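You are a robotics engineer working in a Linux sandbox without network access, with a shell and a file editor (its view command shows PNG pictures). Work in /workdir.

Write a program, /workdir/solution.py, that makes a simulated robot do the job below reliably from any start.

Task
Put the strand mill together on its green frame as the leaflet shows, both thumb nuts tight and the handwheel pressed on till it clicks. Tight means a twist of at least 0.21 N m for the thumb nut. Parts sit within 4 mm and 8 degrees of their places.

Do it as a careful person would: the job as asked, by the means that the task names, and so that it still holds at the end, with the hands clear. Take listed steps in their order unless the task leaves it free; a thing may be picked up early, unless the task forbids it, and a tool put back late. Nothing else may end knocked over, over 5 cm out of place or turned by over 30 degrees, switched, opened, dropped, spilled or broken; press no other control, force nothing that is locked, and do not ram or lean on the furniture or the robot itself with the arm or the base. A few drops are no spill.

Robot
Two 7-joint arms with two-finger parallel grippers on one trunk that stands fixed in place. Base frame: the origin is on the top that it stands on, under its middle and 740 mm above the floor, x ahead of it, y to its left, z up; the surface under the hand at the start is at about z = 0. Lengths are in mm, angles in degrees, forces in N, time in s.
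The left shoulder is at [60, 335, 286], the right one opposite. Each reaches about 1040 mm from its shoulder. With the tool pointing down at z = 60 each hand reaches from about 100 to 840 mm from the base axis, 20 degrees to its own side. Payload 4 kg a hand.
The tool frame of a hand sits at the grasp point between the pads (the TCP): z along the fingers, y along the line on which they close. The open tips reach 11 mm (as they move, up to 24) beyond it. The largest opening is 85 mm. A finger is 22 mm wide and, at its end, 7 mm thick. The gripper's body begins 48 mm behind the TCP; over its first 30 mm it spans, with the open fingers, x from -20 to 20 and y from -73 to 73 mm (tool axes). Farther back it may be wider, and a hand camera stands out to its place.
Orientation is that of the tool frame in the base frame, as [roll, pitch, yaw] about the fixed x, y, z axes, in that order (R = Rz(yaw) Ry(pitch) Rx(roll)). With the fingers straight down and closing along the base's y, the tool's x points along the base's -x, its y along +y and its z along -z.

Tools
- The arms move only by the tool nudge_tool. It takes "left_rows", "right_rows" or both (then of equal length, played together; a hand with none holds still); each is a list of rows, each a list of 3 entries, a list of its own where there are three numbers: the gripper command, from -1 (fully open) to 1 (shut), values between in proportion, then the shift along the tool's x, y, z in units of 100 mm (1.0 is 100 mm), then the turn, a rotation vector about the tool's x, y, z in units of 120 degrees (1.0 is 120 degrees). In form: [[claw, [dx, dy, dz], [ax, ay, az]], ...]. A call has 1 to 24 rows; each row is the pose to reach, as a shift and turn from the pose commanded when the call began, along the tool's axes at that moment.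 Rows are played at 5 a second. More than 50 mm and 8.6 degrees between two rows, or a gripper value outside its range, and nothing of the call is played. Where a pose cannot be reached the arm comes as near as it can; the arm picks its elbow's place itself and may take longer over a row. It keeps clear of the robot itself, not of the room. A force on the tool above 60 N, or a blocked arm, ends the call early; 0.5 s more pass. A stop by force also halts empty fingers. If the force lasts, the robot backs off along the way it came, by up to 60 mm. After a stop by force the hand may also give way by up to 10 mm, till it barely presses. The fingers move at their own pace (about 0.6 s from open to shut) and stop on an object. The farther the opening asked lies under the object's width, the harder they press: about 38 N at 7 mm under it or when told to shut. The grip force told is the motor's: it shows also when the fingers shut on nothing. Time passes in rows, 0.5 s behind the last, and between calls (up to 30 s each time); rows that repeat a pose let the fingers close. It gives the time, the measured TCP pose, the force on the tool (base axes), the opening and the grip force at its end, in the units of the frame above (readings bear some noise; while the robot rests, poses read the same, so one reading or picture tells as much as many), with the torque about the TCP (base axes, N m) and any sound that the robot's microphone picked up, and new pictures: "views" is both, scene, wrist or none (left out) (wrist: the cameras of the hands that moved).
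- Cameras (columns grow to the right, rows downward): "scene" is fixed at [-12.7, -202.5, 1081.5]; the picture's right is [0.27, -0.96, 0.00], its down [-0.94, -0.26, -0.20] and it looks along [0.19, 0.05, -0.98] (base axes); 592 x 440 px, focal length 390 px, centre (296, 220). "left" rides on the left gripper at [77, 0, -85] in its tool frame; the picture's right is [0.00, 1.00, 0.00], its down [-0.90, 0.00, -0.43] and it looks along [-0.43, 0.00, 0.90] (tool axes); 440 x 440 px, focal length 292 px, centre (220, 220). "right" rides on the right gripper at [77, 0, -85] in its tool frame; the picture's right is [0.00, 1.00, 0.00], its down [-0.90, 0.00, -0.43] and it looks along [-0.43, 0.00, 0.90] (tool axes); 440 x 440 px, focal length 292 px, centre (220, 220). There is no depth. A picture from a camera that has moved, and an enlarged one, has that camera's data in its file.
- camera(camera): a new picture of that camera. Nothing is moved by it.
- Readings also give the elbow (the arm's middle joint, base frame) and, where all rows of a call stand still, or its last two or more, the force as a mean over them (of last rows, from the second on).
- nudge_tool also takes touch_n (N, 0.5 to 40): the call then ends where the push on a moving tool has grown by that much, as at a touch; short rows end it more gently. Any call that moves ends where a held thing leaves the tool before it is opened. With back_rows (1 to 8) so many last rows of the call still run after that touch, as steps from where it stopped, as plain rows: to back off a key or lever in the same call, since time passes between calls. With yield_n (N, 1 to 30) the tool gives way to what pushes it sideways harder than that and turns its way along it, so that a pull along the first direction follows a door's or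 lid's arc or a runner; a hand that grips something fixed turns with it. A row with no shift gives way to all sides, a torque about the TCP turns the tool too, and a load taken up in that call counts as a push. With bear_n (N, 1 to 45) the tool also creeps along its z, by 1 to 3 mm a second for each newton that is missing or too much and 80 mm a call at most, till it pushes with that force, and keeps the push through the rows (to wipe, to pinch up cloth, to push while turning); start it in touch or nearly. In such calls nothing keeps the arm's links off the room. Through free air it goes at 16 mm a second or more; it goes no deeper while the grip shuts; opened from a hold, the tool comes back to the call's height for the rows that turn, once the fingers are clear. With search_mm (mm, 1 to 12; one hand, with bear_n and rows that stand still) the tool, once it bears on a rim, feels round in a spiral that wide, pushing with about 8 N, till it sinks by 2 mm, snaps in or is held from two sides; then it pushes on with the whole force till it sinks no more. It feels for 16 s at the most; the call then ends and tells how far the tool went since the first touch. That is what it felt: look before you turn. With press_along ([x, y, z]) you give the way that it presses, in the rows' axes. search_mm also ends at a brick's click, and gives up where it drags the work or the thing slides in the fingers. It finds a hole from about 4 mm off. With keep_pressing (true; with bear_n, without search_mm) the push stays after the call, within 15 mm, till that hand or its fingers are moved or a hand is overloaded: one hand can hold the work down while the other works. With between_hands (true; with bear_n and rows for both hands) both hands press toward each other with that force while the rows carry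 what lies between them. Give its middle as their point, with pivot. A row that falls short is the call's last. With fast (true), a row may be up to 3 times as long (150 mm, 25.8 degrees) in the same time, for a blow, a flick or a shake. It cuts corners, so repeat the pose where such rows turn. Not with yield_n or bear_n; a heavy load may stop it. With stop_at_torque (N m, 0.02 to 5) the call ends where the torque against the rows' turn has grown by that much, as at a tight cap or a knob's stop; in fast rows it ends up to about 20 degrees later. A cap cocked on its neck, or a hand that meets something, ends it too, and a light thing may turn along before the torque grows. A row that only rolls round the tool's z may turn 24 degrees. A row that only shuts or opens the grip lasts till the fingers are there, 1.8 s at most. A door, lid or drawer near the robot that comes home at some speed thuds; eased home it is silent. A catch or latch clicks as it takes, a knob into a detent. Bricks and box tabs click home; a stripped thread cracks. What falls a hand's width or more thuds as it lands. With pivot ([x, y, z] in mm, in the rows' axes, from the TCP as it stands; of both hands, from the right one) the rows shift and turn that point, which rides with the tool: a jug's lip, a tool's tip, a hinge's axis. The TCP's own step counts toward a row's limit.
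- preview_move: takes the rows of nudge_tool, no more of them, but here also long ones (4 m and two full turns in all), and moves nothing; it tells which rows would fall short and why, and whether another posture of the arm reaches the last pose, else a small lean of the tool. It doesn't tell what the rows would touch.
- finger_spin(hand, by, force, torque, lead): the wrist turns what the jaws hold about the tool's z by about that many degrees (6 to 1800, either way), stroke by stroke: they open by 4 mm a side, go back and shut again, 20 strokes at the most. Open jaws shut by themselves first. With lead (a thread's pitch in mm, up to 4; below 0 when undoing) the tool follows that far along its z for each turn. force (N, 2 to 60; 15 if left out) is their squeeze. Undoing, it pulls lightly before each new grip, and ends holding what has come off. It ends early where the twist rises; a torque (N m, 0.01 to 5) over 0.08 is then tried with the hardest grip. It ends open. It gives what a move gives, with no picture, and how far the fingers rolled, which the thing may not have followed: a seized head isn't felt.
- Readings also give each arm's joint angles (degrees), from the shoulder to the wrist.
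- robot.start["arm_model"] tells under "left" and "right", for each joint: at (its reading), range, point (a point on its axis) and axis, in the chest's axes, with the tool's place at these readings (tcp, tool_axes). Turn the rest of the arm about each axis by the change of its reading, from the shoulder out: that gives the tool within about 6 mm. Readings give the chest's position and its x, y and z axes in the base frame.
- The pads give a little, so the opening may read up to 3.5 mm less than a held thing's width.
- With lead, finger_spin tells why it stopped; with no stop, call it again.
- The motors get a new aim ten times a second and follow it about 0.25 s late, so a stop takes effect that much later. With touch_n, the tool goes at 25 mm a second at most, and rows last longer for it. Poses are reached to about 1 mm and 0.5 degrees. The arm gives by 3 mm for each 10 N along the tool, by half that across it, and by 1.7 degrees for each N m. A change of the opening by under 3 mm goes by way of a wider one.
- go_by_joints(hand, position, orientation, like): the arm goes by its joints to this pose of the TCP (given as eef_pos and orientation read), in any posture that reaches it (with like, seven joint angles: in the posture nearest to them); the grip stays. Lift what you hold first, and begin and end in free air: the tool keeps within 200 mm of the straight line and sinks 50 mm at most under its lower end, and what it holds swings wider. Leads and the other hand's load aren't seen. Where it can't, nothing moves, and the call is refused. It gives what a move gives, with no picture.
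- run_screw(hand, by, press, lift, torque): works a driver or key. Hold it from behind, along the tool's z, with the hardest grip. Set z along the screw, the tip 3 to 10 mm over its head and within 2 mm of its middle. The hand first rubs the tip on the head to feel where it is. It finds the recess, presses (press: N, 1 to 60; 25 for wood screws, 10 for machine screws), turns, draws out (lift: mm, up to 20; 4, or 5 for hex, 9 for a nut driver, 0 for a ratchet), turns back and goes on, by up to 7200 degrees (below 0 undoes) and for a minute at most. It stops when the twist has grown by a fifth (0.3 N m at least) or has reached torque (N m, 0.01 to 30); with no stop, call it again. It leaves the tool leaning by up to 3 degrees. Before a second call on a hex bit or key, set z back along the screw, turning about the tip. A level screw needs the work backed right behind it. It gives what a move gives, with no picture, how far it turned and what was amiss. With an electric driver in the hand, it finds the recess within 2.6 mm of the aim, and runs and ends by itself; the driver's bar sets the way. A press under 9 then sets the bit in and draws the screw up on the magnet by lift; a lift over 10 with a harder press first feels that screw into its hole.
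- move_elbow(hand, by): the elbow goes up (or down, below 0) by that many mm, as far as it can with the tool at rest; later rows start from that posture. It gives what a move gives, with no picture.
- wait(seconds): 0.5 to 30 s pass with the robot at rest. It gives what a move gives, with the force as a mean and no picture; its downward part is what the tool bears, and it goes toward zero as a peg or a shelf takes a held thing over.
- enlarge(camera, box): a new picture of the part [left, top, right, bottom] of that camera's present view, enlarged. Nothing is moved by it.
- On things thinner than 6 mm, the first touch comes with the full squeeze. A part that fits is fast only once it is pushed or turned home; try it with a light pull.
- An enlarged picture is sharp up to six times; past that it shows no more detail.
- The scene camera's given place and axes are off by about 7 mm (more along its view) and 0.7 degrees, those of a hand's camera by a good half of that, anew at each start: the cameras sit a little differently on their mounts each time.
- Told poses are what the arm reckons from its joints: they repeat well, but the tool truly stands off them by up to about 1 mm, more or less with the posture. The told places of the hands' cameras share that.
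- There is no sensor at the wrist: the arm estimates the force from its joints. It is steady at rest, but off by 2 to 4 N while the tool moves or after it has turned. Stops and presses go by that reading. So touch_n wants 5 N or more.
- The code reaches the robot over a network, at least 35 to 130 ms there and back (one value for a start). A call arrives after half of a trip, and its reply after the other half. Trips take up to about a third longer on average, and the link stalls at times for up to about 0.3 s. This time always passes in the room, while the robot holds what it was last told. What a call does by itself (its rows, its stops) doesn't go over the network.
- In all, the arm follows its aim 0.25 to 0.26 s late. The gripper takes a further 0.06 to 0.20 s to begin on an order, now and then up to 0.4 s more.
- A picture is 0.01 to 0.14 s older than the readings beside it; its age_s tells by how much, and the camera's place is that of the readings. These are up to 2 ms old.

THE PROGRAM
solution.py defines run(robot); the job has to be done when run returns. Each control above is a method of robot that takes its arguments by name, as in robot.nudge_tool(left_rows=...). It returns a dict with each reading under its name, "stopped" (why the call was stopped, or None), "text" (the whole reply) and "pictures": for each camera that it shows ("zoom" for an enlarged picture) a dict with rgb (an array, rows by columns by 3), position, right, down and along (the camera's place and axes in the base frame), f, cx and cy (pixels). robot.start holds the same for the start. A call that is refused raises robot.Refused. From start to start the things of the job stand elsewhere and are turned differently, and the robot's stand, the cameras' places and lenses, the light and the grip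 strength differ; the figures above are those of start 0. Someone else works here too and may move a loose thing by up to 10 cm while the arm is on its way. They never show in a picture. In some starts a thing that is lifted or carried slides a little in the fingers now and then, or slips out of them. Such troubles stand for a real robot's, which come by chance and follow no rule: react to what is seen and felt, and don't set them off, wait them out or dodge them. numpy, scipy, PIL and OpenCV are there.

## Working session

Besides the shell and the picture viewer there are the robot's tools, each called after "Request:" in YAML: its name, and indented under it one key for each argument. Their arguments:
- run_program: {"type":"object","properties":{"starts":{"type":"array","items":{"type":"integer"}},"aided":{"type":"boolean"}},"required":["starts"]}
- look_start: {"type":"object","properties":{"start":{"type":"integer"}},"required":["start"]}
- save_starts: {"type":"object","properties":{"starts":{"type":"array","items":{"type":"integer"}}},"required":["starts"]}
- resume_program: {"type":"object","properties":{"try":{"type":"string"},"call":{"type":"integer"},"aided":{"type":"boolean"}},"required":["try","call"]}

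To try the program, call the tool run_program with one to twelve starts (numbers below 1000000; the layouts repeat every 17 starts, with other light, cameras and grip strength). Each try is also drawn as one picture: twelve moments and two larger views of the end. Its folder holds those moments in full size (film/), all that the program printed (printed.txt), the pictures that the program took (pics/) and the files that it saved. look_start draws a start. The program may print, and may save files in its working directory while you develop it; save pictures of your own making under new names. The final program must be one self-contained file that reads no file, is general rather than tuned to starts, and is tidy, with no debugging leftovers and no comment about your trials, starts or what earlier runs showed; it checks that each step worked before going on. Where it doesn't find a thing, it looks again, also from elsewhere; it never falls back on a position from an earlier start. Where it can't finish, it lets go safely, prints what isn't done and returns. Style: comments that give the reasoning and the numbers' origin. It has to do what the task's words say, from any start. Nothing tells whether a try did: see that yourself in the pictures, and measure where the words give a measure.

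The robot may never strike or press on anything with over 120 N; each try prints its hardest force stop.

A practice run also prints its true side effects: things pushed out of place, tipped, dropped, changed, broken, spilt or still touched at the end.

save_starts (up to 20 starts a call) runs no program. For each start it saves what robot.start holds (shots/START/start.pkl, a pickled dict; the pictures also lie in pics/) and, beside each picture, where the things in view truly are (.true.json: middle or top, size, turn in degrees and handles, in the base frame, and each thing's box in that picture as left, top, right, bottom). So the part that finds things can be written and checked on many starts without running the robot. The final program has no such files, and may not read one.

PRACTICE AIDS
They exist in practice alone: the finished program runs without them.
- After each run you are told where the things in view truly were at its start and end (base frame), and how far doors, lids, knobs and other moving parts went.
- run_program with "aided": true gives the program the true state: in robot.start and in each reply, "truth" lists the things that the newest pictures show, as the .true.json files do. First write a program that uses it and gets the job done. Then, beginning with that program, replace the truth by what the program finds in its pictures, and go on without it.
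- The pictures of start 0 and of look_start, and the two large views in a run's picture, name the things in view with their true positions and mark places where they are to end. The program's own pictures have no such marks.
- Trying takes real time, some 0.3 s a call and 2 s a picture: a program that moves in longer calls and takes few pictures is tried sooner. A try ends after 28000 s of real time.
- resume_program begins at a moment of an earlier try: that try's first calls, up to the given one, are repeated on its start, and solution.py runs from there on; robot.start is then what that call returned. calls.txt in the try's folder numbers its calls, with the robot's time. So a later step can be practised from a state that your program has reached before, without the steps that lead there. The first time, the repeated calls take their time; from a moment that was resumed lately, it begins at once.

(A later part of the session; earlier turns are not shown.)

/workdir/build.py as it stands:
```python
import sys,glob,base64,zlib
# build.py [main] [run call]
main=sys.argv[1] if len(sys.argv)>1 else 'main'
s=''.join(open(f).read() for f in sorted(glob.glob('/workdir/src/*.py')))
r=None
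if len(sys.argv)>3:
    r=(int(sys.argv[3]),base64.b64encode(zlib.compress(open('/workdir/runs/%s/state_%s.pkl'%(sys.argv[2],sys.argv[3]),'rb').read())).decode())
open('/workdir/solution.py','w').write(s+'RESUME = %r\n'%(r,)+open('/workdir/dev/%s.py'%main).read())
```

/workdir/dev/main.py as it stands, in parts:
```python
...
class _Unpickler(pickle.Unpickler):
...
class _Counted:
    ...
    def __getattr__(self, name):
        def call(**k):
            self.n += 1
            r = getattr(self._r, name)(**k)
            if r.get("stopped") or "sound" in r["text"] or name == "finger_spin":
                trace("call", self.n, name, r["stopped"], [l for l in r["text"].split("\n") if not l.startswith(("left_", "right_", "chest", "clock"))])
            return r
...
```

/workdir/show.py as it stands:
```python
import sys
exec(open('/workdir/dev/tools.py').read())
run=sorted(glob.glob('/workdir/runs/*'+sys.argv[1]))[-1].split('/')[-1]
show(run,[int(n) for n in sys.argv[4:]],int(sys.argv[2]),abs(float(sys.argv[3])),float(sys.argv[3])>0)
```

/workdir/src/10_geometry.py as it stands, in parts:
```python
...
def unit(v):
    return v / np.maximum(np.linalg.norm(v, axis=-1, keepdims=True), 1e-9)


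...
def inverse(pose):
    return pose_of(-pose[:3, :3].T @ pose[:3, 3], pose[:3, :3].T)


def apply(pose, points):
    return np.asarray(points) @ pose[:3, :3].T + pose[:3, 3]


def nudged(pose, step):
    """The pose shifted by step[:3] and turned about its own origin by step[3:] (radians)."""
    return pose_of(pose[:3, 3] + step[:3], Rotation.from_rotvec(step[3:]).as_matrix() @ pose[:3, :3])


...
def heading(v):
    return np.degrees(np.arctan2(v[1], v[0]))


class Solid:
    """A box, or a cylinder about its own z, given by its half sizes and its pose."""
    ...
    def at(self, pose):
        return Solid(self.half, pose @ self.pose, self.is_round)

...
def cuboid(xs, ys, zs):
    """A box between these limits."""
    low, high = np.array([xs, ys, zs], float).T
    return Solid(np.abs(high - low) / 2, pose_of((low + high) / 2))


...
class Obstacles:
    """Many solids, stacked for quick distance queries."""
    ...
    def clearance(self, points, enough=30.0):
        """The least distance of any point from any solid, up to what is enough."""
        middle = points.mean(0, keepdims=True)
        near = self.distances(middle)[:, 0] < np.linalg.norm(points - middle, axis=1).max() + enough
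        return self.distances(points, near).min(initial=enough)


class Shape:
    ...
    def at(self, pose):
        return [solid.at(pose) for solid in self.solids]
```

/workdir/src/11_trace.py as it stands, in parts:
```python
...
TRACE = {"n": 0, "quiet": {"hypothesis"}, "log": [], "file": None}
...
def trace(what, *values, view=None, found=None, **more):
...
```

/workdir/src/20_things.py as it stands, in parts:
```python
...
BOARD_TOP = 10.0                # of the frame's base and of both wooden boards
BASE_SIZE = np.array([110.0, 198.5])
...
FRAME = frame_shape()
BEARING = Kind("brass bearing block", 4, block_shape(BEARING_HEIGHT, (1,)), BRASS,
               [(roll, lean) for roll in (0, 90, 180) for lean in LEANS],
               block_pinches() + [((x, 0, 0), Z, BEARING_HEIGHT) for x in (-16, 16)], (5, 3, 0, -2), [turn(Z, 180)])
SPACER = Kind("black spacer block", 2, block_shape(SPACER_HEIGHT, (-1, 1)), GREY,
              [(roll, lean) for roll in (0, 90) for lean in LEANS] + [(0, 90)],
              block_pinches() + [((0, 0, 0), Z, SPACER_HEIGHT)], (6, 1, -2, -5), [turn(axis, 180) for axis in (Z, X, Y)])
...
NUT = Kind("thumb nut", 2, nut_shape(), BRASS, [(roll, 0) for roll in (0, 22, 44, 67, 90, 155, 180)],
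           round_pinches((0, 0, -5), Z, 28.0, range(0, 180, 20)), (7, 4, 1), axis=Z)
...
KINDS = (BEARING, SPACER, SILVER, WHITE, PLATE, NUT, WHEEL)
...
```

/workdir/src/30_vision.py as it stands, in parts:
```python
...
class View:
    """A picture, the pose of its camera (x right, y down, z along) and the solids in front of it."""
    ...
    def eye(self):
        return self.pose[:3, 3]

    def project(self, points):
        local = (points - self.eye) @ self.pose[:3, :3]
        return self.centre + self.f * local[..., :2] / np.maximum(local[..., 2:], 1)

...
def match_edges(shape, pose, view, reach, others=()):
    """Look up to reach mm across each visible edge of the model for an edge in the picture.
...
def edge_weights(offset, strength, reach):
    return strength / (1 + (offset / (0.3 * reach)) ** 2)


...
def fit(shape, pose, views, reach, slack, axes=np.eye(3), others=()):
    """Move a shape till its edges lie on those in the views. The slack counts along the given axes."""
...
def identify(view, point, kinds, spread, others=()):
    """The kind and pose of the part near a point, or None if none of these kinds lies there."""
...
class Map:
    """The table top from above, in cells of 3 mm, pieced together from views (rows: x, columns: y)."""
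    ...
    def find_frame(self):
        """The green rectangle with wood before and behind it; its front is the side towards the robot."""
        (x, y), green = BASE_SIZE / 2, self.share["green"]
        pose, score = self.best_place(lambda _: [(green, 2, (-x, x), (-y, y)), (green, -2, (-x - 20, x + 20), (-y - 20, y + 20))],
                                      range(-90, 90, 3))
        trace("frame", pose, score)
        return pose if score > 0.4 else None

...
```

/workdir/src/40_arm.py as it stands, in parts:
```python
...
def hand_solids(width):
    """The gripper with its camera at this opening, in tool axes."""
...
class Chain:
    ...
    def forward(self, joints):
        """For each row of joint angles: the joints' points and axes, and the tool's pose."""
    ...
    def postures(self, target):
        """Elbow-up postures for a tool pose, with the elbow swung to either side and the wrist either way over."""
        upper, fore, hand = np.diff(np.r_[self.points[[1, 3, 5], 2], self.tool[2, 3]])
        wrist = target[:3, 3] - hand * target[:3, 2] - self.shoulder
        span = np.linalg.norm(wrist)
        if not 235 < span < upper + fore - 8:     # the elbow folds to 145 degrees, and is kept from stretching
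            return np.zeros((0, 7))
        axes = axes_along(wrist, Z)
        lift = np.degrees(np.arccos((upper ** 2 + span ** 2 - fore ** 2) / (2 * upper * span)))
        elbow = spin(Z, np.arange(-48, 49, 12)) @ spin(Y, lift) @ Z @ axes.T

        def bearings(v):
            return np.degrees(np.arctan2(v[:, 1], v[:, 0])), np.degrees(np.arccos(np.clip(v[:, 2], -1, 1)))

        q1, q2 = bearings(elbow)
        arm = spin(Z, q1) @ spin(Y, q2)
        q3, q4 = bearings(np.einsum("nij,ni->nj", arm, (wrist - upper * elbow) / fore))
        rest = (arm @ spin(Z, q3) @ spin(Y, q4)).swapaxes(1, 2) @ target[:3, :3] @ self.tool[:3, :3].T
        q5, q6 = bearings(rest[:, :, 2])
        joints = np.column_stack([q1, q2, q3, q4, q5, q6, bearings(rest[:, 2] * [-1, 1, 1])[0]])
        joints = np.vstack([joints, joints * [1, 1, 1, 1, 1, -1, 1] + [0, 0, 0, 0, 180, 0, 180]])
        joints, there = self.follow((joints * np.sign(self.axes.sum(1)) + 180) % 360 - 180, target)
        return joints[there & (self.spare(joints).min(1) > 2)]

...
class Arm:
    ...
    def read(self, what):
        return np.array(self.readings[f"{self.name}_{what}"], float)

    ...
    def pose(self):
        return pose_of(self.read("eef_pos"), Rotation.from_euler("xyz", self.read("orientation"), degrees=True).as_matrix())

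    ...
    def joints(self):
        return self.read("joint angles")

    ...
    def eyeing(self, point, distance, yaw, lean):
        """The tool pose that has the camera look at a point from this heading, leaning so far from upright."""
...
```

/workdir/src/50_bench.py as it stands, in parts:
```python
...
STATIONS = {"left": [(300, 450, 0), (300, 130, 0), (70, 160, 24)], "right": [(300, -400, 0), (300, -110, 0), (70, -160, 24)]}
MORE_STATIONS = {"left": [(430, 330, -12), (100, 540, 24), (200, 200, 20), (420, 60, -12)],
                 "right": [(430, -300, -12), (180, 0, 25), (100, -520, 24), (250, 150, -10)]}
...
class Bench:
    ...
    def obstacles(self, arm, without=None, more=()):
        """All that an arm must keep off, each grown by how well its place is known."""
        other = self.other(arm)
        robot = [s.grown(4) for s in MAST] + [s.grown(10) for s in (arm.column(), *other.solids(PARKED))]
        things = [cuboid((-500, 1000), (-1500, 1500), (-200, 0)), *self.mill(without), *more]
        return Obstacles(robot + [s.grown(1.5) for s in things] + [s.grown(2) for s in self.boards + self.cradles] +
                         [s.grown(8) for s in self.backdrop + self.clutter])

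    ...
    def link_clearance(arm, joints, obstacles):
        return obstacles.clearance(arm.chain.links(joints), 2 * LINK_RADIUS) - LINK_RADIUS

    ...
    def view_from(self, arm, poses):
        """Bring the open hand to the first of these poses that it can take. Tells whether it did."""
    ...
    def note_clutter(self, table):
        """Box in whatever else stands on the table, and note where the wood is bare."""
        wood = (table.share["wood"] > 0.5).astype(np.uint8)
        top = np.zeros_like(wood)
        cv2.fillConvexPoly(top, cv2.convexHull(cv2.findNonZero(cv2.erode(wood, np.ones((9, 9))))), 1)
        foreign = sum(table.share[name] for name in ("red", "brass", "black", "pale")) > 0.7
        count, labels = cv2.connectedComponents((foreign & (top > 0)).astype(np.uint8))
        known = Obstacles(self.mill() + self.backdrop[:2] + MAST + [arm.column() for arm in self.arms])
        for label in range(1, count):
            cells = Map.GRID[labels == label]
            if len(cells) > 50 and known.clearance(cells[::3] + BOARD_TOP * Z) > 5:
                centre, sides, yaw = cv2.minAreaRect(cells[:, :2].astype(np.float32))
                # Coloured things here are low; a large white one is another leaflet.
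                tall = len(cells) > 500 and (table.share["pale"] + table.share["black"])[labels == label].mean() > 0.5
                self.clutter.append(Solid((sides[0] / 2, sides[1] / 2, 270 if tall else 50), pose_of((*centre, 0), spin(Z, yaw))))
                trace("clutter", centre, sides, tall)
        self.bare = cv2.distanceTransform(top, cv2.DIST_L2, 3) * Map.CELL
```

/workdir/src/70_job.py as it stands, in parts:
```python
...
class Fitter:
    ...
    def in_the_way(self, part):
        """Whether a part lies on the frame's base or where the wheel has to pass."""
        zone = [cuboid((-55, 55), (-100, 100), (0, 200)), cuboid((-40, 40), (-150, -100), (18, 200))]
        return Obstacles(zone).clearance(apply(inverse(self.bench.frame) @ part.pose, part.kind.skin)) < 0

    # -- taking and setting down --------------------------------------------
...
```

```bash
cd /workdir && cut -c1-200 runs/008_start4/trace.txt | sed 's/brass bearing block/B/g;s/black spacer block/S/g' | tail -n +7
```

```text
search [581.12 147.28 10.00] [37.85 18.85] [B thumb nut] None #1 (cpu 19)
search [432.55 274.43 10.00] [66.65 19.49] [B S thumb nut] [B <432.1 276.3 6.1 | 0.5 -0.5 84.1>] #2 (cpu 22)
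search [348.71 314.62 10.00] [17.07 11.36] [thumb nut] None #3 (cpu 22)
search [316.97 320.01 10.00] [52.60 22.03] [B thumb nut] [B <325.0 320.8 13.8 | 178.8 2.4 -178.8>] #4 (cpu 23)
search [223.51 318.93 10.00] [68.03 22.09] [B thumb nut] [B <223.4 319.6 13.5 | 179.1 -2.8 -180.0>] #5 (cpu 25)
search [373.18 66.02 10.00] [29.33 98.34] [B S silver roller white roller top plate thumb nut] None #6 (cpu 28)
search [404.88 -173.14 10.00] [26.54 26.48] [thumb nut] [thumb nut <403.9 -172.1 13.5 | 0.6 0.2 139.8>] #7 (cpu 29)
search [346.76 27.59 10.00] [70.25 166.93] [silver roller white roller top plate] [top plate <347.5 26.1 -0.9 | 0.8 0.1 -179.2>] #8 (cpu 30)
search [253.32 -213.96 10.00] [30.32 137.98] [B S silver roller white roller] None #9 (cpu 33)
search [226.25 196.24 10.00] [67.24 18.80] [S] [S <229.8 193.8 26.0 | -0.1 -2.7 77.5>] #10 (cpu 34)
search [184.22 -228.24 10.00] [24.62 109.59] [B S silver roller white roller] None #11 (cpu 37)
search [109.70 -21.18 10.00] [20.88 20.84] [thumb nut] [thumb nut <107.3 -22.1 12.0 | 0.0 -0.3 0.5>] #12 (cpu 37)
search [77.62 98.58 10.00] [64.86 20.72] [B] [B <76.8 99.2 7.3 | 1.0 -0.4 75.8>] #13 (cpu 38)
search [252.85 -175.95 10.00] [31.79 54.75] [S] None #14 (cpu 40)
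search [184.99 -187.41 10.00] [24.56 75.65] [S white roller] None #15 (cpu 41)
search [-15.49 215.02 10.00] [18.12 68.87] [S] [S <-8.1 213.5 14.6 | -0.4 -0.3 173.2>] #16 (cpu 42)
search [335.68 -292.12 10.00] [57.03 43.79] [handwheel] [handwheel <334.1 -291.2 36.5 | 0.8 1.8 0.8>] #17 (cpu 42)
search [255.52 -204.51 10.00] [30.46 166.10] [silver roller white roller] [white roller <256.7 -213.4 31.4 | 0.8 -0.9 0.6>] #18 (cpu 43)
search [185.26 -207.93 10.00] [148.01 26.59] [silver roller] [silver roller <186.9 -216.9 27.3 | 3.5 -0.6 178.4>] #19 (cpu 44)
clutter [400.50 625.50] [519.00 87.00] True (cpu 46)
clutter [162.00 -480.00] [6.00 162.00] False (cpu 46)
clutter [271.50 -715.50] [177.00 165.00] False (cpu 46)
clutter [199.50 -483.00] [9.00 168.00] False (cpu 46)
clutter [237.00 -487.50] [165.00 6.00] False (cpu 46)
clutter [252.00 -220.50] [135.00 30.00] False (cpu 46)
clutter [297.00 -619.50] [90.00 9.00] False (cpu 46)
clutter [276.00 -487.50] [159.00 6.00] False (cpu 46)
clutter [417.00 -478.50] [189.00 192.00] False (cpu 46)
clutter [516.03 -676.84] [243.13 183.88] True (cpu 46)
STEP left lower bearing block 71 195.60 (cpu 46)
inspect silver roller <186.9 -216.9 27.3 | 3.5 0.0 178.5> <189.0 -214.7 31.1 | -0.0 4.9 0.6> [0.75 0.57] #20 (cpu 47)
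inspect silver roller <186.9 -216.9 27.3 | 3.5 0.0 178.5> <189.0 -214.7 31.1 | -0.0 4.9 0.6> [0.75 0.57] #21 (cpu 47)
plan silver roller [left <0.0 0.0 18.4 | 180.0 -0.0 -90.0> 30.00 48.00] 2.00 6696 (cpu 49)
plan silver roller [left <0.0 0.0 12.4 | 180.0 -0.0 -90.0> 30.00 48.00] 0.01 510 (cpu 49)
approach 90.00 <188.6 -215.2 32.6 | 0.3 0.0 0.7> 0.87 #22 (cpu 49)
approach 45 <188.6 -215.7 32.9 | 0.2 0.0 0.7> 0.86 #23 (cpu 49)
shut 30.00 30.00 <188.4 -215.7 51.4 | 180.0 0.2 -89.3> <188.6 -215.8 51.3 | 180.0 0.2 -89.3> [0.90 -0.80 0.50] (cpu 49)
hold <0.4 0.7 -0.8 | 0.0 0.2 0.0> [0.83 0.84 0.83] 30.00 #24 (cpu 49)
hold <0.2 -0.0 0.1 | 0.0 0.1 -0.0> [0.90 0.90 0.90] 30.00 #25 (cpu 50)
call 95 nudge_tool stopped in row 7 (left hand): the force on the tool changed by as much as was asked; the commanded pose now lies on the row's line, as far along as the tool got [left joints allow a
set down <480.6 429.8 34.7 | 180.0 0.3 -89.8> <480.7 429.5 32.7 | 180.0 0.3 -90.0> [-0.70 0.30 -1.80] (cpu 50)
inspect white roller <256.7 -213.4 31.4 | 0.0 0.0 0.6> <255.7 -213.8 31.5 | 0.4 0.6 0.7> [0.77 0.77 0.78] #26 (cpu 52)
inspect white roller <256.7 -213.4 31.4 | 0.0 0.0 0.6> <255.7 -213.8 31.5 | 0.4 0.6 0.7> [0.77 0.77 0.78] #27 (cpu 52)
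TROUBLE no grip reaches the white roller (cpu 52)
HALT 103 (cpu 52)
```

```bash
cd /workdir && cat > tmp/a.py <<'EOF'
exec(open('/workdir/dev/tools.py').read())
for r in ('004_start4','006_start9','006_start10','006_start13'):
    L=pickle.load(open('runs/%s/log.pkl'%r,'rb'))
    print(r,[(p['name'],round(p['f']),round(p['position'][2])) for p in L], L[0].keys())
EOF
python3 tmp/a.py | cut -c1-1500; cat dev/collect.py
```

```text
004_start4 [('lfz0', 524, 348), ('lfz1', 524, 295), ('lfz2', 524, 321), ('lfz3', 524, 261), ('lfz4', 526, 321), ('lfz5', 524, 209), ('lfz6', 524, 321), ('lfz7', 524, 344), ('rfz0', 526, 349), ('rfz1', 524, 297), ('rfz2', 524, 322), ('rfz3', 524, 262), ('rfz4', 524, 322), ('rfz5', 524, 211), ('rfz6', 524, 322), ('rfz7', 524, 346), ('nut0', 1735, 106), ('nut1', 1759, 123), ('wheel0', 1019, 134), ('wheel1', 1019, 134), ('wheel2', 1019, 154), ('wheel3', 1019, 200), ('roll0', 526, 329), ('roll1', 526, 223), ('roll2', 524, 202), ('roll3', 524, 242), ('pole0', 292, 213)] dict_keys(['position', 'right', 'down', 'along', 'f', 'cx', 'cy', 'age_s', 'rgb', 'name', 'hand', 'tool', 'truth', 'q'])
import pickle
def run(robot):
    rd=dict(robot.start);arms={n:Arm(robot,n,rd) for n in ('left','right')}
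    log=[]
    truth=robot.camera(camera='scene')['truth']
    def keep(a,v,name):
        log.append(dict(name=name,hand=a.name,rgb=v.rgb,f=v.f,cx=v.centre[0]+.5,cy=v.centre[1]+.5,position=v.told[:3,3],right=v.told[:3,0],down=v.told[:3,1],along=v.told[:3,2],tool=a.pose,w=a.width,joints={n:b.joints for n,b in arms.items()}))
    def go(a,T):
        q=a.chain.postures(T);q=q[q[:,5]>0]
        if not len(q): print('no ik');return False
        c=abs(q[:,2])*.3+abs(q[:,4])*.5+2*np.maximum(0,15-a.chain.spare(q)).sum(1)
        try: a.swing(q[c.argmin()])
        except Trouble as e: print(e);return False
        return True
    for a in arms.values():
        a.slide(shift(z=80)@a.aim)
        try: a.swing(PARKED)
        except Trouble as e:
            print(e);a.swing((a.joints+PARKED)/2);a.swing(PARKED)
    r=robot.camera(camera='scene');truth=truth+r['truth']
    sv=View(r['pictures']['scene'])
    wheel=[t for t in truth if 'wheel' in t['name']][0]
    greens=[]
    for a,sg in ((arms['left'],1),(arms['right'],-1)):
        for k,(x,y,yaw) in enumerate([(260,120,0),(280,470 if sg>0 else 330,0),(60,150,-60)]):
            if not go(a,a.eyeing(np.array([x,sg*y,0.]),560,sg*yaw,0 if k<2 else 12) if k<2 else a.eyeing(np.array([x,sg*y,0.]),560,0,22)): continue
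            r=robot.camera(camera=a.name);v=View(r['pictures'][a.name]);keep(a,v,'over');truth=truth+r['truth']
            c=v.smooth;g=((c[...,1]>c[...,0]*1.15)&(c[...,1]>c[...,2]*1.1)&(c[...,1]>30))
            P=v.on_plane(np.argwhere(g)[:,::-1],10);greens.append(P[(P[:,0]>130)&(P[:,0]<400)&(P[:,1]>-300)])
            for t in r['truth']:
                if 'size' in t and any(w in t['name'] for w in ('block','nut','plate','grooved','wheel')) and 'board' not in t['name']:
                    c=np.array(t['centre'])
                    if np.hypot(*(c-[x,sg*y,0])[:2])<(230 if k<2 else 150):
                        keep(a,a.look(c,max(t['size'])+60),t['name']);log[-1]['truth']=t
        a.swing(PARKED)
    F=np.median(np.vstack(greens),0);F[2]=45;print(F)
    for a in arms.values():
        out=heading(F-a.chain.shoulder)
        for yaw in (-140,-50,50,140):
            for lean in (20,10,30,0,40):
                if go(a,a.eyeing(F,320,out+yaw,lean)): keep(a,a.look(F,270),'cal');break
        a.swing((a.joints+PARKED)/2-[0,10,0,10,0,0,0]);a.swing(PARKED)
    seen={(t['name'],tuple(t['centre'])):t for t in truth if 'centre' in t}
    pickle.dump(dict(log=log,truth=list(seen.values()),F=F),open('log.pkl','wb'))Traceback (most recent call last):
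  File "/workdir/tmp/a.py", line 4, in <module>
    print(r,[(p['name'],round(p['f']),round(p['position'][2])) for p in L], L[0].keys())
              ~^^^^^^^^
TypeError: string indices must be integers, not 'str'
```

```bash
cd /workdir && cat > tmp/a.py <<'EOF'
exec(open('/workdir/dev/tools.py').read())
from scipy.optimize import least_squares
def ba(views,frame,use):
    M=[]
    for v in views:
        own=fit(FRAME,frame,[v],10,(8,8,8,.7,.7,3))
        P,A,off,st=match_edges(FRAME,own,v,1.0)
        px=v.project(P+A*off[:,None]);t=np.cross(A,unit(P-v.eye));d=unit(v.project(P+t)-v.project(P));n=d[:,::-1]*[1,-1]
        M.append((apply(inverse(own),P),(px-v.centre)/v.f,n,np.sqrt(edge_weights(off,st,1.0))/.5*np.linalg.norm(P-v.eye,axis=1)))
    sig=np.r_[30,30,.05,np.radians([.05,.05,10]),8,8,8,np.radians([1,1,1]),.03 if use&1 else 1e-6,.1 if use&2 else 1e-6,np.tile(np.r_[.5,.5,.5,np.radians([.1,.1,.1])],len(views))]
    def res(u):
        x=u*sig;F=nudged(frame,x[:6]);r=[u]
        for k,(v,(P,uv,n,w)) in enumerate(zip(views,M)):
            C=nudged(v.told@nudged(np.eye(4),x[6:12]),x[14+6*k:20+6*k]);L=apply(inverse(C)@F,P);p=L[:,:2]/L[:,2:]
            p=p*(1+x[12]+x[13]*(p**2).sum(1,keepdims=True));r.append(((p-uv)*n).sum(1)*w)
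        return np.concatenate(r)
    s=least_squares(res,np.zeros(len(sig)));x=s.x*sig;sd=np.sqrt(np.diag(np.linalg.inv(s.jac.T@s.jac)))*sig
    print(use,'cost %.0f'%s.cost,'mount',x[6:9],'f %.4f+-%.4f k %.4f+-%.4f'%(x[12],sd[12],x[13],sd[13]),'sdz %.2f'%sd[8])
L=pickle.load(open('runs/004_start4/log.pkl','rb'))
import io
for h in 'lr':
    V=[View(p) for p in L if p['name'].startswith(h+'fz')]
    fr=Map(V,10).find_frame()
    for u in (0,1,3): ba(V,fr,u)
for r in ('006_start9','006_start10','006_start13'):
    L=pickle.load(open('runs/%s/log.pkl'%r,'rb'))['log']
    for h in ('left','right'):
        V=[View(p) for p in L if p['name']=='cal' and p['hand']==h]
        fr=Map([View(p) for p in L if p['name']=='over'],10).find_frame();print(r,h)
        for u in (0,1): ba(V,fr,u)
EOF
python3 tmp/a.py 2>&1 | grep -v ^frame
```

```text
0 cost 265 mount [-1.8   0.38 -2.75] f -0.0000+-0.0000 k -0.0000+-0.0000 sdz 0.20
1 cost 263 mount [-1.81  0.36 -1.8 ] f -0.0031+-0.0016 k -0.0000+-0.0000 sdz 0.53
3 cost 260 mount [-1.84  0.25 -1.44] f -0.0033+-0.0016 k -0.0104+-0.0045 sdz 0.55
0 cost 299 mount [-1.53  0.96 -4.35] f -0.0000+-0.0000 k -0.0000+-0.0000 sdz 0.20
1 cost 298 mount [-1.51  0.94 -3.67] f -0.0022+-0.0017 k -0.0000+-0.0000 sdz 0.57
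3 cost 298 mount [-1.49  0.9  -3.55] f -0.0022+-0.0017 k -0.0042+-0.0051 sdz 0.59
006_start9 left
0 cost 193 mount [-0.17  0.95  1.46] f -0.0000+-0.0000 k -0.0000+-0.0000 sdz 0.28
1 cost 191 mount [-0.07  0.88  3.29] f -0.0056+-0.0030 k -0.0000+-0.0000 sdz 1.03
006_start9 right
0 cost 225 mount [ 0.26 -2.89  4.04] f -0.0000+-0.0000 k 0.0000+-0.0000 sdz 0.27
1 cost 225 mount [ 0.26 -2.89  4.15] f -0.0003+-0.0024 k 0.0000+-0.0000 sdz 0.83
006_start10 left
0 cost 136 mount [ 1.82 -0.32 -1.69] f -0.0000+-0.0000 k 0.0000+-0.0000 sdz 0.27
1 cost 136 mount [ 1.82 -0.33 -0.93] f -0.0023+-0.0023 k 0.0000+-0.0000 sdz 0.80
006_start10 right
0 cost 159 mount [-0.    3.78  4.15] f -0.0000+-0.0000 k -0.0000+-0.0000 sdz 0.27
1 cost 155 mount [0.02 3.66 6.5 ] f -0.0072+-0.0025 k -0.0000+-0.0000 sdz 0.87
006_start13 left
0 cost 152 mount [0.2  2.5  4.22] f -0.0000+-0.0000 k -0.0000+-0.0000 sdz 0.27
1 cost 148 mount [0.24 2.44 6.46] f -0.0069+-0.0025 k -0.0000+-0.0000 sdz 0.84
006_start13 right
0 cost 133 mount [ 1.67  2.5  -4.76] f -0.0000+-0.0000 k 0.0000+-0.0000 sdz 0.27
1 cost 133 mount [ 1.67  2.48 -4.21] f -0.0016+-0.0027 k 0.0000+-0.0000 sdz 0.92
```

```bash
cd /workdir && python3 show.py 008_start4 3 1 21 23 25; grep "call 95" runs/008_start4/trace.txt
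```

```text
call 95 nudge_tool stopped in row 7 (left hand): the force on the tool changed by as much as was asked; the commanded pose now lies on the row's line, as far along as the tool got [left joints allow a turn about the tool's z of: [130.0, -340.0] stopped in row 7 (left hand): the force on the tool changed by as much as was asked; the commanded pose now lies on the row's line, as far along as the tool got] (cpu 50)
```

View /workdir/tmp/m.png

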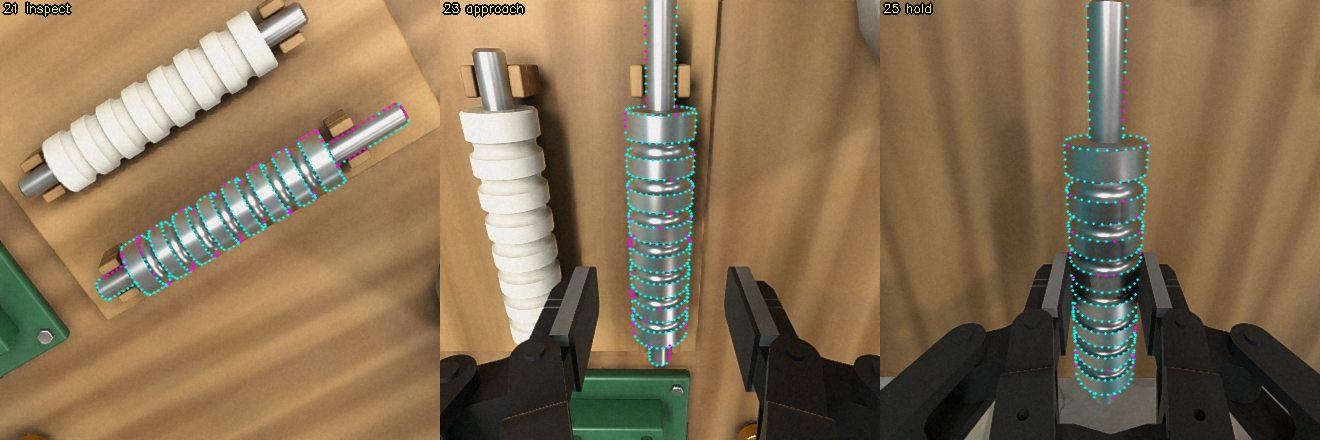

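```bash
cd /workdir && head -7 runs/008_start4/trace.txt && cat >> dev/tools.py <<'EOF'
RESUME=None
exec(open('/workdir/dev/main.py').read())
class Fake:
    class Refused(Exception): pass
    def set(s,arm,q):
        T=arm.chain.forward(q)[2][0];n=arm.name
        return {n+'_eef_pos':T[:3,3],n+'_orientation':Rotation.from_matrix(T[:3,:3]).as_euler('xyz',degrees=True),n+'_joint angles':q,'stopped':None,'text':''}
    def go_by_joints(s,hand,like,**k): return s.set(s.arms[hand],np.array(like))
def load_state(run,n=None):
    fs=sorted(glob.glob('/workdir/runs/%s/state_*.pkl'%run),key=lambda f:int(f.split('_')[-1][:-4]))
    TRACE['robot']=Fake()
    F=_Unpickler(open(fs[0] if n is None else fs[-1] if n==-1 else '/workdir/runs/%s/state_%d.pkl'%(run,n),'rb')).load()
    TRACE['robot'].arms={a.name:a for a in F.bench.arms}
    return F
EOF
cat > tmp/a.py <<'EOF'
exec(open('/workdir/dev/tools.py').read())
F=load_state('008_start4');b=F.bench
b.clutter=[]
r0=b.route
def route(arm,goal):
    t=time.time();w=r0(arm,goal);ob=b.obstacles(arm)
    print(arm.name,arm.joints.round(),goal.round(),w and len(w),'%.1f %.1f'%(b.clearance(arm,arm.joints,ob),b.clearance(arm,goal,ob)),'t %.2f'%(time.time()-t))
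    if w is None: print([ (round(b.clearance(arm,q,ob)),round(b.link_clearance(arm,q,ob))) for q in np.linspace(arm.joints,goal,12)])
    return w
b.route=route
middle=b.frame[:3,3]+45*Z
for arm in b.arms[::-1]:
    out=heading(middle-arm.chain.shoulder)
    for yaw in (-135,-45,45,135):
        print(b.view_from(arm,[arm.eyeing(middle,320,out+share*yaw,lean) for share in (1,.7) for lean in (20,10,30,0,40,-10)]))
for arm in b.arms:
    for x,y,lean in STATIONS[arm.name]+MORE_STATIONS[arm.name]:
        print(x,y,b.view_from(arm, [arm.eyeing(np.array([x, y, 0.0]), 560, yaw, lean) for yaw in (0, -30, 30)]))
EOF
python3 tmp/a.py
```

```text
frame <222.0 6.0 0.0 | 0.0 0.0 0.0> 0.70 (cpu 6)
leaflet <462.0 -84.0 0.0 | 0.0 0.0 -4.0> 1.46 (cpu 9)
mount right <-0.7 2.4 -4.6 | -0.2 -0.3 -0.0> 4 <220.5 8.6 -0.1 | -0.1 -0.0 -0.0> (cpu 11)
mount left <-1.3 0.2 -4.7 | 0.1 -0.1 -0.0> 4 <220.5 8.6 -0.1 | -0.1 -0.0 -0.0> (cpu 11)
board <276.0 252.0 0.0 | 0.0 0.0 0.0> 2.30 (cpu 15)
board <264.0 -222.0 0.0 | 0.0 0.0 0.0> 1.86 (cpu 17)
search [581.12 147.28 10.00] [37.85 18.85] [brass bearing block thumb nut] None #1 (cpu 19)
right [ -69.   12. -147.   95.   32.   90.  -77.] [  63.   11.    0.  104.    4.   68. -135.] 1 30.0 30.0 t 0.04
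True
right [  63.   11.    0.  104.    4.   68. -135.] [ 63.  13.   0. 102.   4.  61. -45.] 1 30.0 30.0 t 0.02
True
right [ 63.  13.   0. 102.   4.  61. -45.] [ 66.  14.   0. 102.  -4.  61.  46.] 1 30.0 30.0 t 0.02
True
right [ 66.  14.   0. 102.  -4.  61.  46.] [ 66.  12.   0. 104.  -4.  68. 136.] 1 30.0 30.0 t 0.02
True
right [ 66.  12.   0. 104.  -4.  68. 136.] [-60.   5.   0.  92.   0.  83.   0.] 1 30.0 30.0 t 0.04
left [-60.   5.   0.  92.  -0.  83.   0.] [ 65.   9.   0. 107.  -4.  68. 136.] 1 30.0 30.0 t 0.04
True
left [ 65.   9.   0. 107.  -4.  68. 136.] [ 65.  11.   0. 104.  -4.  61.  46.] 1 30.0 30.0 t 0.02
True
left [ 65.  11.   0. 104.  -4.  61.  46.] [ 62.  12.   0. 104.   4.  61. -46.] 1 30.0 30.0 t 0.02
True
left [ 62.  12.   0. 104.   4.  61. -46.] [  62.   10.    0.  107.    4.   68. -135.] 1 30.0 30.0 t 0.02
True
left [  62.   10.    0.  107.    4.   68. -135.] [ 160.   26. -159.  102.   -7.   82.   41.] None 30.0 30.0 t 0.50
[(30, 50), (30, 50), (-37, -37), (-13, -13), (30, 50), (30, 50), (30, 50), (30, 50), (30, 50), (30, 50), (30, 50), (30, 50)]
looking from elsewhere: the left arm has no clear way
left [  62.   10.    0.  107.    4.   68. -135.] [ 148.   13. -153.   95.  -20.   95.   87.] None 30.0 30.0 t 0.38
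[(30, 50), (30, 50), (-25, -20), (-33, -33), (30, 50), (30, 50), (30, 50), (30, 50), (30, 50), (30, 50), (30, 50), (30, 50)]
looking from elsewhere: the left arm has no clear way
left [  62.   10.    0.  107.    4.   68. -135.] [-138.   34. -158.  104.   32.   90.  -47.] 1 30.0 30.0 t 0.06
300 450 True
left [-138.   34. -158.  104.   32.   90.  -47.] [ -80.   14. -155.   97.   30.   90.  -74.] 1 30.0 30.0 t 0.03
300 130 True
left [ -80.   14. -155.   97.   30.   90.  -74.] [ -98.   12. -151.   94.    7.   96.  -53.] 1 30.0 30.0 t 0.02
70 160 True
left [ -98.   12. -151.   94.    7.   96.  -53.] [-123.   40. -166.  116.   35.   75.  -44.] 1 30.0 30.0 t 0.02
430 330 True
left [-123.   40. -166.  116.   35.   75.  -44.] [-144.   12. -110.   88.   11.   95.   35.] 1 30.0 30.0 t 0.02
100 540 True
left [-144.   12. -110.   88.   11.   95.   35.] [-100.    7. -133.   88.    8.   93.  -33.] 1 30.0 30.0 t 0.02
200 200 True
left [-100.    7. -133.   88.    8.   93.  -33.] [ -42.    7. -126.   99.   43.   83.  -89.] 1 30.0 30.0 t 0.02
420 60 True
left [ -42.    7. -126.   99.   43.   83.  -89.] [-60.   5.   0.  92.   0.  83.   0.] 1 30.0 30.0 t 0.04
right [-60.   5.   0.  92.   0.  83.   0.] [-161.   34. -158.  105.   11.   81.    3.] 1 30.0 30.0 t 0.04
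300 -400 True
right [-161.   34. -158.  105.   11.   81.    3.] [ -74.   12. -150.   95.   31.   89.  -75.] 1 30.0 30.0 t 0.03
300 -110 True
right [ -74.   12. -150.   95.   31.   89.  -75.] [ -99.   12. -151.   94.    7.   95.  -52.] 1 30.0 30.0 t 0.02
70 -160 True
right [ -99.   12. -151.   94.    7.   95.  -52.] [ -95.   39. -164.  116.   45.   88.  -67.] 1 30.0 30.0 t 0.02
430 -300 True
right [ -95.   39. -164.  116.   45.   88.  -67.] [ 32.  19. -28.  65.   9.  98. -57.] 1 30.0 30.0 t 0.04
180 0 True
right [ 32.  19. -28.  65.   9.  98. -57.] [ 82.  11. 143.  92.  -8.  96.  61.] 1 30.0 30.0 t 0.05
100 -520 True
right [ 82.  11. 143.  92.  -8.  96.  61.] [102.  25.   0.  61.  35. 100. -97.] 1 30.0 23.6 t 0.04
250 150 True
```

```bash
cd /workdir && cat > ed.py <<'EOF'
def rep(f,*pairs):
    import glob
    f=glob.glob('/workdir/src/%s*.py'%f)[0] if '/' not in f else f
    s=open(f).read()
    for a,b in zip(pairs[::2],pairs[1::2]):
        assert s.count(a)==1,(s.count(a),a)
        s=s.replace(a,b)
    open(f,'w').write(s)
def cut(f,a,b,new):
    import glob
    f=glob.glob('/workdir/src/%s*.py'%f)[0] if '/' not in f else f
    s=open(f).read();assert s.count(a)==1,(s.count(a),a)
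    i=s.index(a);j=s.index(b,i+1) if b else len(s)
    open(f,'w').write(s[:i]+new+s[j:])
EOF
python3 - <<'EOF'
from ed import *
rep('40','''        joints = np.vstack([joints, joints * [1, 1, 1, 1, 1, -1, 1]''','''        back = np.abs(q3) > 90      # an elbow behind the shoulder is reached by leaning back, not by turning round
        joints[back] = joints[back] * [1, -1, 1, 1, 1, 1, 1] + [180, 0, 180, 0, 0, 0, 0]
        joints = np.vstack([joints, joints * [1, 1, 1, 1, 1, -1, 1]''')
rep('50','''        cv2.fillConvexPoly(top, cv2.convexHull(cv2.findNonZero(cv2.erode(wood, np.ones((9, 9))))), 1)
''','''        labels = cv2.connectedComponents(cv2.erode(wood, np.ones((7, 7))))[1]
        largest = labels == np.bincount(labels[labels > 0]).argmax()
        cv2.fillConvexPoly(top, cv2.convexHull(cv2.findNonZero(largest.astype(np.uint8))), 1)
''','known.clearance(cells[::3] + BOARD_TOP * Z) > 5','min(known.clearance(cells[::3] + height * Z) for height in (10, 35)) > 5')
rep('70','''        """Whether a part lies on the frame's base or where the wheel has to pass."""
        zone = [cuboid((-55, 55), (-100, 100), (0, 200)), cuboid((-40, 40), (-150, -100), (18, 200))]
        return Obstacles(zone).clearance(apply(inverse(self.bench.frame) @ part.pose, part.kind.skin)) < 0
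''','''        """Whether a part lies on the frame's base, where the growing mill would shut it in."""
        zone = Solid((*BASE_SIZE / 2, 200), self.bench.frame)
        return Obstacles([zone]).clearance(apply(part.pose, part.kind.skin)) < 0
''')
rep('/workdir/dev/main.py','''("left_", "right_", "chest", "clock")''','''("left", "right", "chest", "clock", "stopped")''','r["stopped"], [l','(r["stopped"] or "").split("; the comm")[0], [l')
EOF
cat > tr.sh <<'EOF'
#!/bin/bash
# tr.sh runsuffix [grep pattern] [tail n]
d=$(ls -d /workdir/runs/*$1 | tail -1)
grep -E "${2:-.}" $d/trace.txt | sed 's/brass bearing block/B/g;s/black spacer block/S/g;s/ (cpu [0-9]*)//;s/the force on the tool changed by as much as was asked/touch/;s/-0\.0 /0 /g;s/ 0\.0 / 0 /g' | cut -c1-${4:-220} | tail -n ${3:-200}
EOF
chmod +x tr.sh; python3 build.py
```

```text
(no output)
```

Request:
run_program:
  starts: [4]

```text
start 4: the program ran to its end; ended at 506 s after 222 calls; force stops 0; side effects: none; picture: runs/009_start4/film.png
truly, at the start (base frame, mm): brass bearing block middle [78.0, 99.0, 8.0], turned 166.0 degrees; black spacer block middle [-7.0, 213.0, 16.0], turned 83.0 degrees; brass bearing block middle [225.0, 321.0, 18.0], turned -89.0 degrees; brass bearing block middle [431.0, 277.0, 8.0], turned 174.0 degrees; black spacer block middle [230.0, 193.0, 26.0], turned -12.0 degrees; brass bearing block middle [325.0, 322.0, 18.0], turned -89.0 degrees; top plate middle [347.0, 27.0, 15.0], turned -89.0 degrees; silver grooved roller middle [190.0, -224.0, 32.0], turned 4.0 degrees; white grooved roller middle [257.0, -214.0, 32.0], turned -3.0 degrees; thumb nut middle [404.0, -170.0, 8.0], turned 118.0 degrees; thumb nut middle [109.0, -21.0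, 8.0], turned -127.0 degrees; red handwheel middle [334.0, -302.0, 38.0], turned -179.0 degrees; mill leaflet middle [555.0, -89.0, 133.0], turned -93.0 degrees; block board middle [275.0, 251.0, 5.0], turned -89.0 degrees; roller board middle [265.0, -224.0, 17.0], turned -89.0 degrees
truly, at the end (base frame, mm): brass bearing block middle [78.0, 99.0, 8.0], turned 166.0 degrees; black spacer block middle [-7.0, 213.0, 16.0], turned 83.0 degrees; brass bearing block middle [225.0, 321.0, 18.0], turned -89.0 degrees; brass bearing block middle [325.0, 322.0, 18.0], turned -89.0 degrees; top plate middle [347.0, 27.0, 15.0], turned -89.0 degrees; silver grooved roller middle [190.0, -224.0, 32.0], turned 4.0 degrees; white grooved roller middle [257.0, -214.0, 32.0], turned -3.0 degrees; thumb nut middle [404.0, -170.0, 8.0], turned 118.0 degrees; thumb nut middle [109.0, -21.0, 8.0], turned -127.0 degrees; red handwheel middle [334.0, -302.0, 38.0], turned -179.0 degrees; roller board middle [265.0, -224.0, 17.0], turned -89.0 degrees; gold divider middle [169.0, -475.0, 22.0], turned -90.0 degrees; gold divider middle [205.0, -475.0, 22.0], turned -90.0 degrees; gold divider middle [241.0, -475.0, 22.0], turned -90.0 degrees; red gift box middle [255.0, -705.0, 26.0], turned -90.0 degrees; divider rack middle [223.0, -475.0, 9.0], turned -90.0 degrees
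done: left lower bearing block
right lower bearing block: the brass bearing block no longer lies where it did
```

```bash
cd /workdir && ./tr.sh start4 '^[^s]|^sh|^si|^set' | tail -n +12
```

```text
clutter [237.00 -486.00] [6.00 168.00] False
clutter [417.00 -478.50] [189.00 192.00] False
clutter [546.00 -706.50] [234.00 201.00] True
STEP left lower bearing block 92 221.30
inspect B <431.7 275.3 5.3 | 0 0 -96.0> <431.0 276.3 6.7 | 1.6 0.2 -96.0> [0.81 0.81 0.81] #22
inspect B <431.7 275.3 5.3 | 0 0 -96.0> <431.0 276.3 6.7 | 1.6 0.2 -96.0> [0.81 0.81 0.81] #23
plan B [left <0 0 19.0 | 180.0 0 180.0> 18.00 36.00] 0.01 864
approach 90.00 <431.4 277.5 6.7 | 0 -0.2 -96.1> 1.00 #24
approach 45 <431.4 276.9 6.8 | 0 -0.4 -96.1> 1.00 #25
shut 18.00 18.00 <431.3 277.1 25.7 | 179.9 0.5 83.9> <431.4 277.1 25.8 | -180.0 0.4 83.9> [0.50 1.70 -0.50]
hold <0.2 0.7 -1.3 | 0.1 0.6 0.1> [0.98 0.98 0.98] 18.00 #26
hold <0.9 -0.2 0.1 | 0.1 -0.1 0.0> [0.97 0.97 0.98] 18.00 #27
sight <-2.0 1.0 -0.1 | -0.2 0.1 -0.2> 0.75 #28
sight <-2.0 1.0 -0.1 | -0.2 0.1 -0.2> 0.85 #29
call 161 nudge_tool stopped in row 7 (left hand): touch []
lowered <-1.5 71.5 42.1 | -0.1 -0.1 -0.2> 0.88 [-1.00 0.10 0.30] stopped in row 7 (left hand): touch; the commanded pose now lies on the row's line, as far along as the tool got
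confirm left lower bearing block <-0.2 1.7 -2.0 | -0.2 -1.1 -0.0> 0.98 #30
STEP right lower bearing block 165 385.70
inspect B <181.9 -225.4 22.4 | -170.3 -1.7 90.2> <182.7 -224.7 22.1 | -178.9 -5.1 90.4> [0.37] #34
inspect B <181.9 -225.4 22.4 | -170.3 -1.7 90.2> <182.7 -224.7 22.1 | -178.9 -5.1 90.4> [0.37] #35
TROUBLE the B no longer lies where it did
HALT 222
```

```bash
cd /workdir && ./tr.sh start4 '^search|^mount|^gone'
```

```text
mount right <-0.6 2.3 -4.6 | -0.3 -0.3 0.0> 4 <220.4 8.6 -0.1 | -0.1 0 -0.1>
mount left <-1.4 0.1 -4.5 | 0 -0.1 0.0> 4 <220.4 8.6 -0.1 | -0.1 0 -0.1>
search [431.63 274.18 10.00] [66.16 18.95] [B S thumb nut] [B <431.7 275.3 5.3 | -0.6 0.2 -96.0>] #1
search [345.23 72.61 10.00] [68.43 76.00] [B S white roller thumb nut] None #2
search [347.98 316.66 10.00] [18.98 13.29] [thumb nut] None #3
search [310.96 318.37 10.00] [39.88 20.89] [B thumb nut] [B <324.4 320.0 12.9 | 178.8 1.4 -179.0>] #4
search [222.63 317.92 10.00] [68.44 20.90] [B thumb nut] [B <223.6 319.6 16.0 | 179.0 0 -179.4>] #5
search [225.32 176.97 10.00] [67.71 17.23] [B S thumb nut] [S <229.1 191.3 24.7 | -0.5 0 -102.3>] #6
search [404.56 -173.15 10.00] [26.40 26.53] [thumb nut] [thumb nut <403.6 -171.9 13.1 | 0.5 0.2 157.2>] #7
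search [346.65 27.29 10.00] [70.24 166.78] [silver roller white roller top plate] [top plate <347.4 26.2 -1.6 | 0.8 0.1 -179.3>] #8
search [253.23 -212.54 10.00] [30.25 135.56] [B S silver roller white roller] None #9
search [184.34 -226.61 10.00] [24.54 107.21] [B S silver roller white roller] [B <181.9 -225.4 22.4 | -170.3 -1.7 90.2>] #10
search [188.00 -179.58 10.00] [13.18 17.00] [thumb nut] None #11
search [110.67 -19.18 10.00] [19.98 25.55] [thumb nut] [thumb nut <107.3 -21.7 12.2 | 0.4 0.4 175.9>] #12
search [252.44 -175.40 10.00] [31.70 54.68] [S] None #13
search [184.77 -168.76 10.00] [39.47 24.48] [S] None #14
search [-15.84 215.67 10.00] [16.14 71.12] [S] [S <-8.5 214.0 14.1 | 0.4 0.3 -6.9>] #15
search [336.03 -284.13 10.00] [30.43 58.90] [handwheel] [handwheel <333.8 -290.3 35.3 | 0.9 2.2 0.7>] #16
search [254.49 -202.90 10.00] [169.49 28.56] [silver roller white roller] [white roller <256.4 -212.8 31.8 | 0.8 -1.1 0.6>] #17
search [381.37 -474.08 10.00] [191.18 124.65] [silver roller] None #18
search [192.82 -203.27 10.00] [109.55 24.18] [silver roller] None #19
search [192.65 -202.80 10.00] [24.39 111.98] [silver roller] None #20
search [380.98 -474.45 10.00] [191.84 125.83] [silver roller] None #21
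search [193.25 -202.37 10.00] [24.43 109.64] [silver roller] None #31
search [381.40 -474.15 10.00] [191.03 124.47] [silver roller] None #32
search [188.32 -180.62 10.00] [27.13 137.36] [silver roller] None #33
```

```bash
cd /workdir && cat > tmp/a.py <<'EOF'
exec(open('/workdir/dev/tools.py').read())
H=[]
def trace(what,*v,**k):
    if what=='hypothesis': H.append(v)
def kindof(n):
    return [k for k in KINDS if k.name.split()[0] in n][0]
import collections
pos=collections.defaultdict(list);neg=collections.defaultdict(list)
for r in sys.argv[1:]:
    for p in pickle.load(open('runs/%s/log.pkl'%r,'rb'))['log']:
        if 'truth' not in p: continue
        v=View(p,covers=[s.at(p['tool']) for s in hand_solids(85) if s.pose[2,3]>-85]);k=kindof(p['name']);c=np.array(p['truth']['centre'])
        H.clear();identify(v,c,list({k,BEARING,SPACER,NUT}),25)
        for kk in {h[0] for h in H}:
            h=max([h for h in H if h[0]==kk],key=lambda h:h[-1])
            (pos if kk==k.name else neg)[kk].append('%.2f/%.0f/%.2f/%.2f%s'%(h[2]/(h[2]+h[3]),h[2],h[4],h[5],'' if kk==k.name else k.name[:3]))
for k in pos: print(k,'POS',sorted(pos[k])[:8]);print('   NEG',sorted(neg[k])[-7:])
EOF
python3 tmp/a.py 006_start9 > tmp/o1 & python3 tmp/a.py 006_start10 006_start13 > tmp/o2; wait; cat tmp/o1 tmp/o2
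```

```text
brass bearing block POS ['0.99/267/0.92/0.02', '0.99/322/0.93/0.03', '1.00/303/0.96/0.01']
   NEG ['0.32/53/0.69/0.52whi', '0.35/86/0.34/0.14thu', '0.51/154/0.43/1.00top', '0.66/139/0.12/0.15han', '0.72/126/0.98/0.68sil', '0.79/253/0.00/0.00bla']
black spacer block POS ['0.98/331/0.66/0.00']
   NEG ['0.37/84/0.23/0.00thu', '0.54/145/0.00/0.06han', '0.57/124/0.91/0.35whi', '0.58/219/0.00/0.03bra', '0.66/97/1.00/0.68top', '0.71/268/0.47/0.03bra', '0.95/258/0.00/0.00bra']
silver roller POS ['0.25/179/0.27/0.26']
   NEG []
white roller POS ['0.91/625/0.93/0.01']
   NEG []
thumb nut POS ['0.99/149/0.93/0.03']
   NEG ['0.48/46/0.37/0.46bra', '0.48/47/0.41/0.46bra', '0.53/50/0.92/0.47bra', '0.56/66/0.09/0.33han', '0.61/71/0.98/0.68whi', '0.63/74/0.12/1.00top', '0.69/81/0.84/0.46sil']
handwheel POS ['0.95/203/0.65/0.06']
   NEG []
top plate POS ['0.97/763/0.95/0.00']
   NEG []
black spacer block POS ['0.97/331/0.61/0.00', '0.99/326/0.77/0.00', '1.00/314/0.81/0.00']
   NEG ['0.59/121/0.93/0.28whi', '0.60/147/0.90/0.33whi', '0.67/160/0.67/0.27sil', '0.71/244/0.36/0.03bra', '0.78/255/0.00/0.00bra', '0.86/268/0.00/0.00bra', '0.91/242/0.01/0.00bra']
brass bearing block POS ['0.97/257/0.87/0.00', '0.98/206/0.98/0.03', '0.99/283/0.89/0.00', '0.99/283/0.89/0.01', '1.00/304/0.89/0.08']
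   NEG ['0.54/106/0.54/0.45sil', '0.59/133/0.09/0.23han', '0.73/133/0.96/0.67sil', '0.78/141/0.89/0.68sil', '0.78/248/0.00/0.00bla', '0.92/305/0.00/0.00bla', '0.93/300/0.00/0.01bla']
silver roller POS ['0.20/153/0.22/0.28', '0.30/152/0.25/0.31', '0.52/371/0.63/0.22']
   NEG []
white roller POS ['0.76/510/0.94/0.06', '0.88/594/0.94/0.02', '0.89/623/0.93/0.01']
   NEG []
thumb nut POS ['0.99/148/0.94/0.02', '1.00/142/0.96/0.00', '1.00/152/0.74/0.02']
   NEG ['0.57/54/0.53/0.37bra', '0.60/55/0.99/0.65whi', '0.63/42/0.37/0.28bra', '0.65/88/0.83/0.48sil', '0.67/48/0.00/0.00whi', '0.69/102/0.83/0.51sil', '0.79/73/0.83/0.47sil']
handwheel POS ['0.89/214/0.51/0.03', '0.98/214/0.69/0.04']
   NEG []
```

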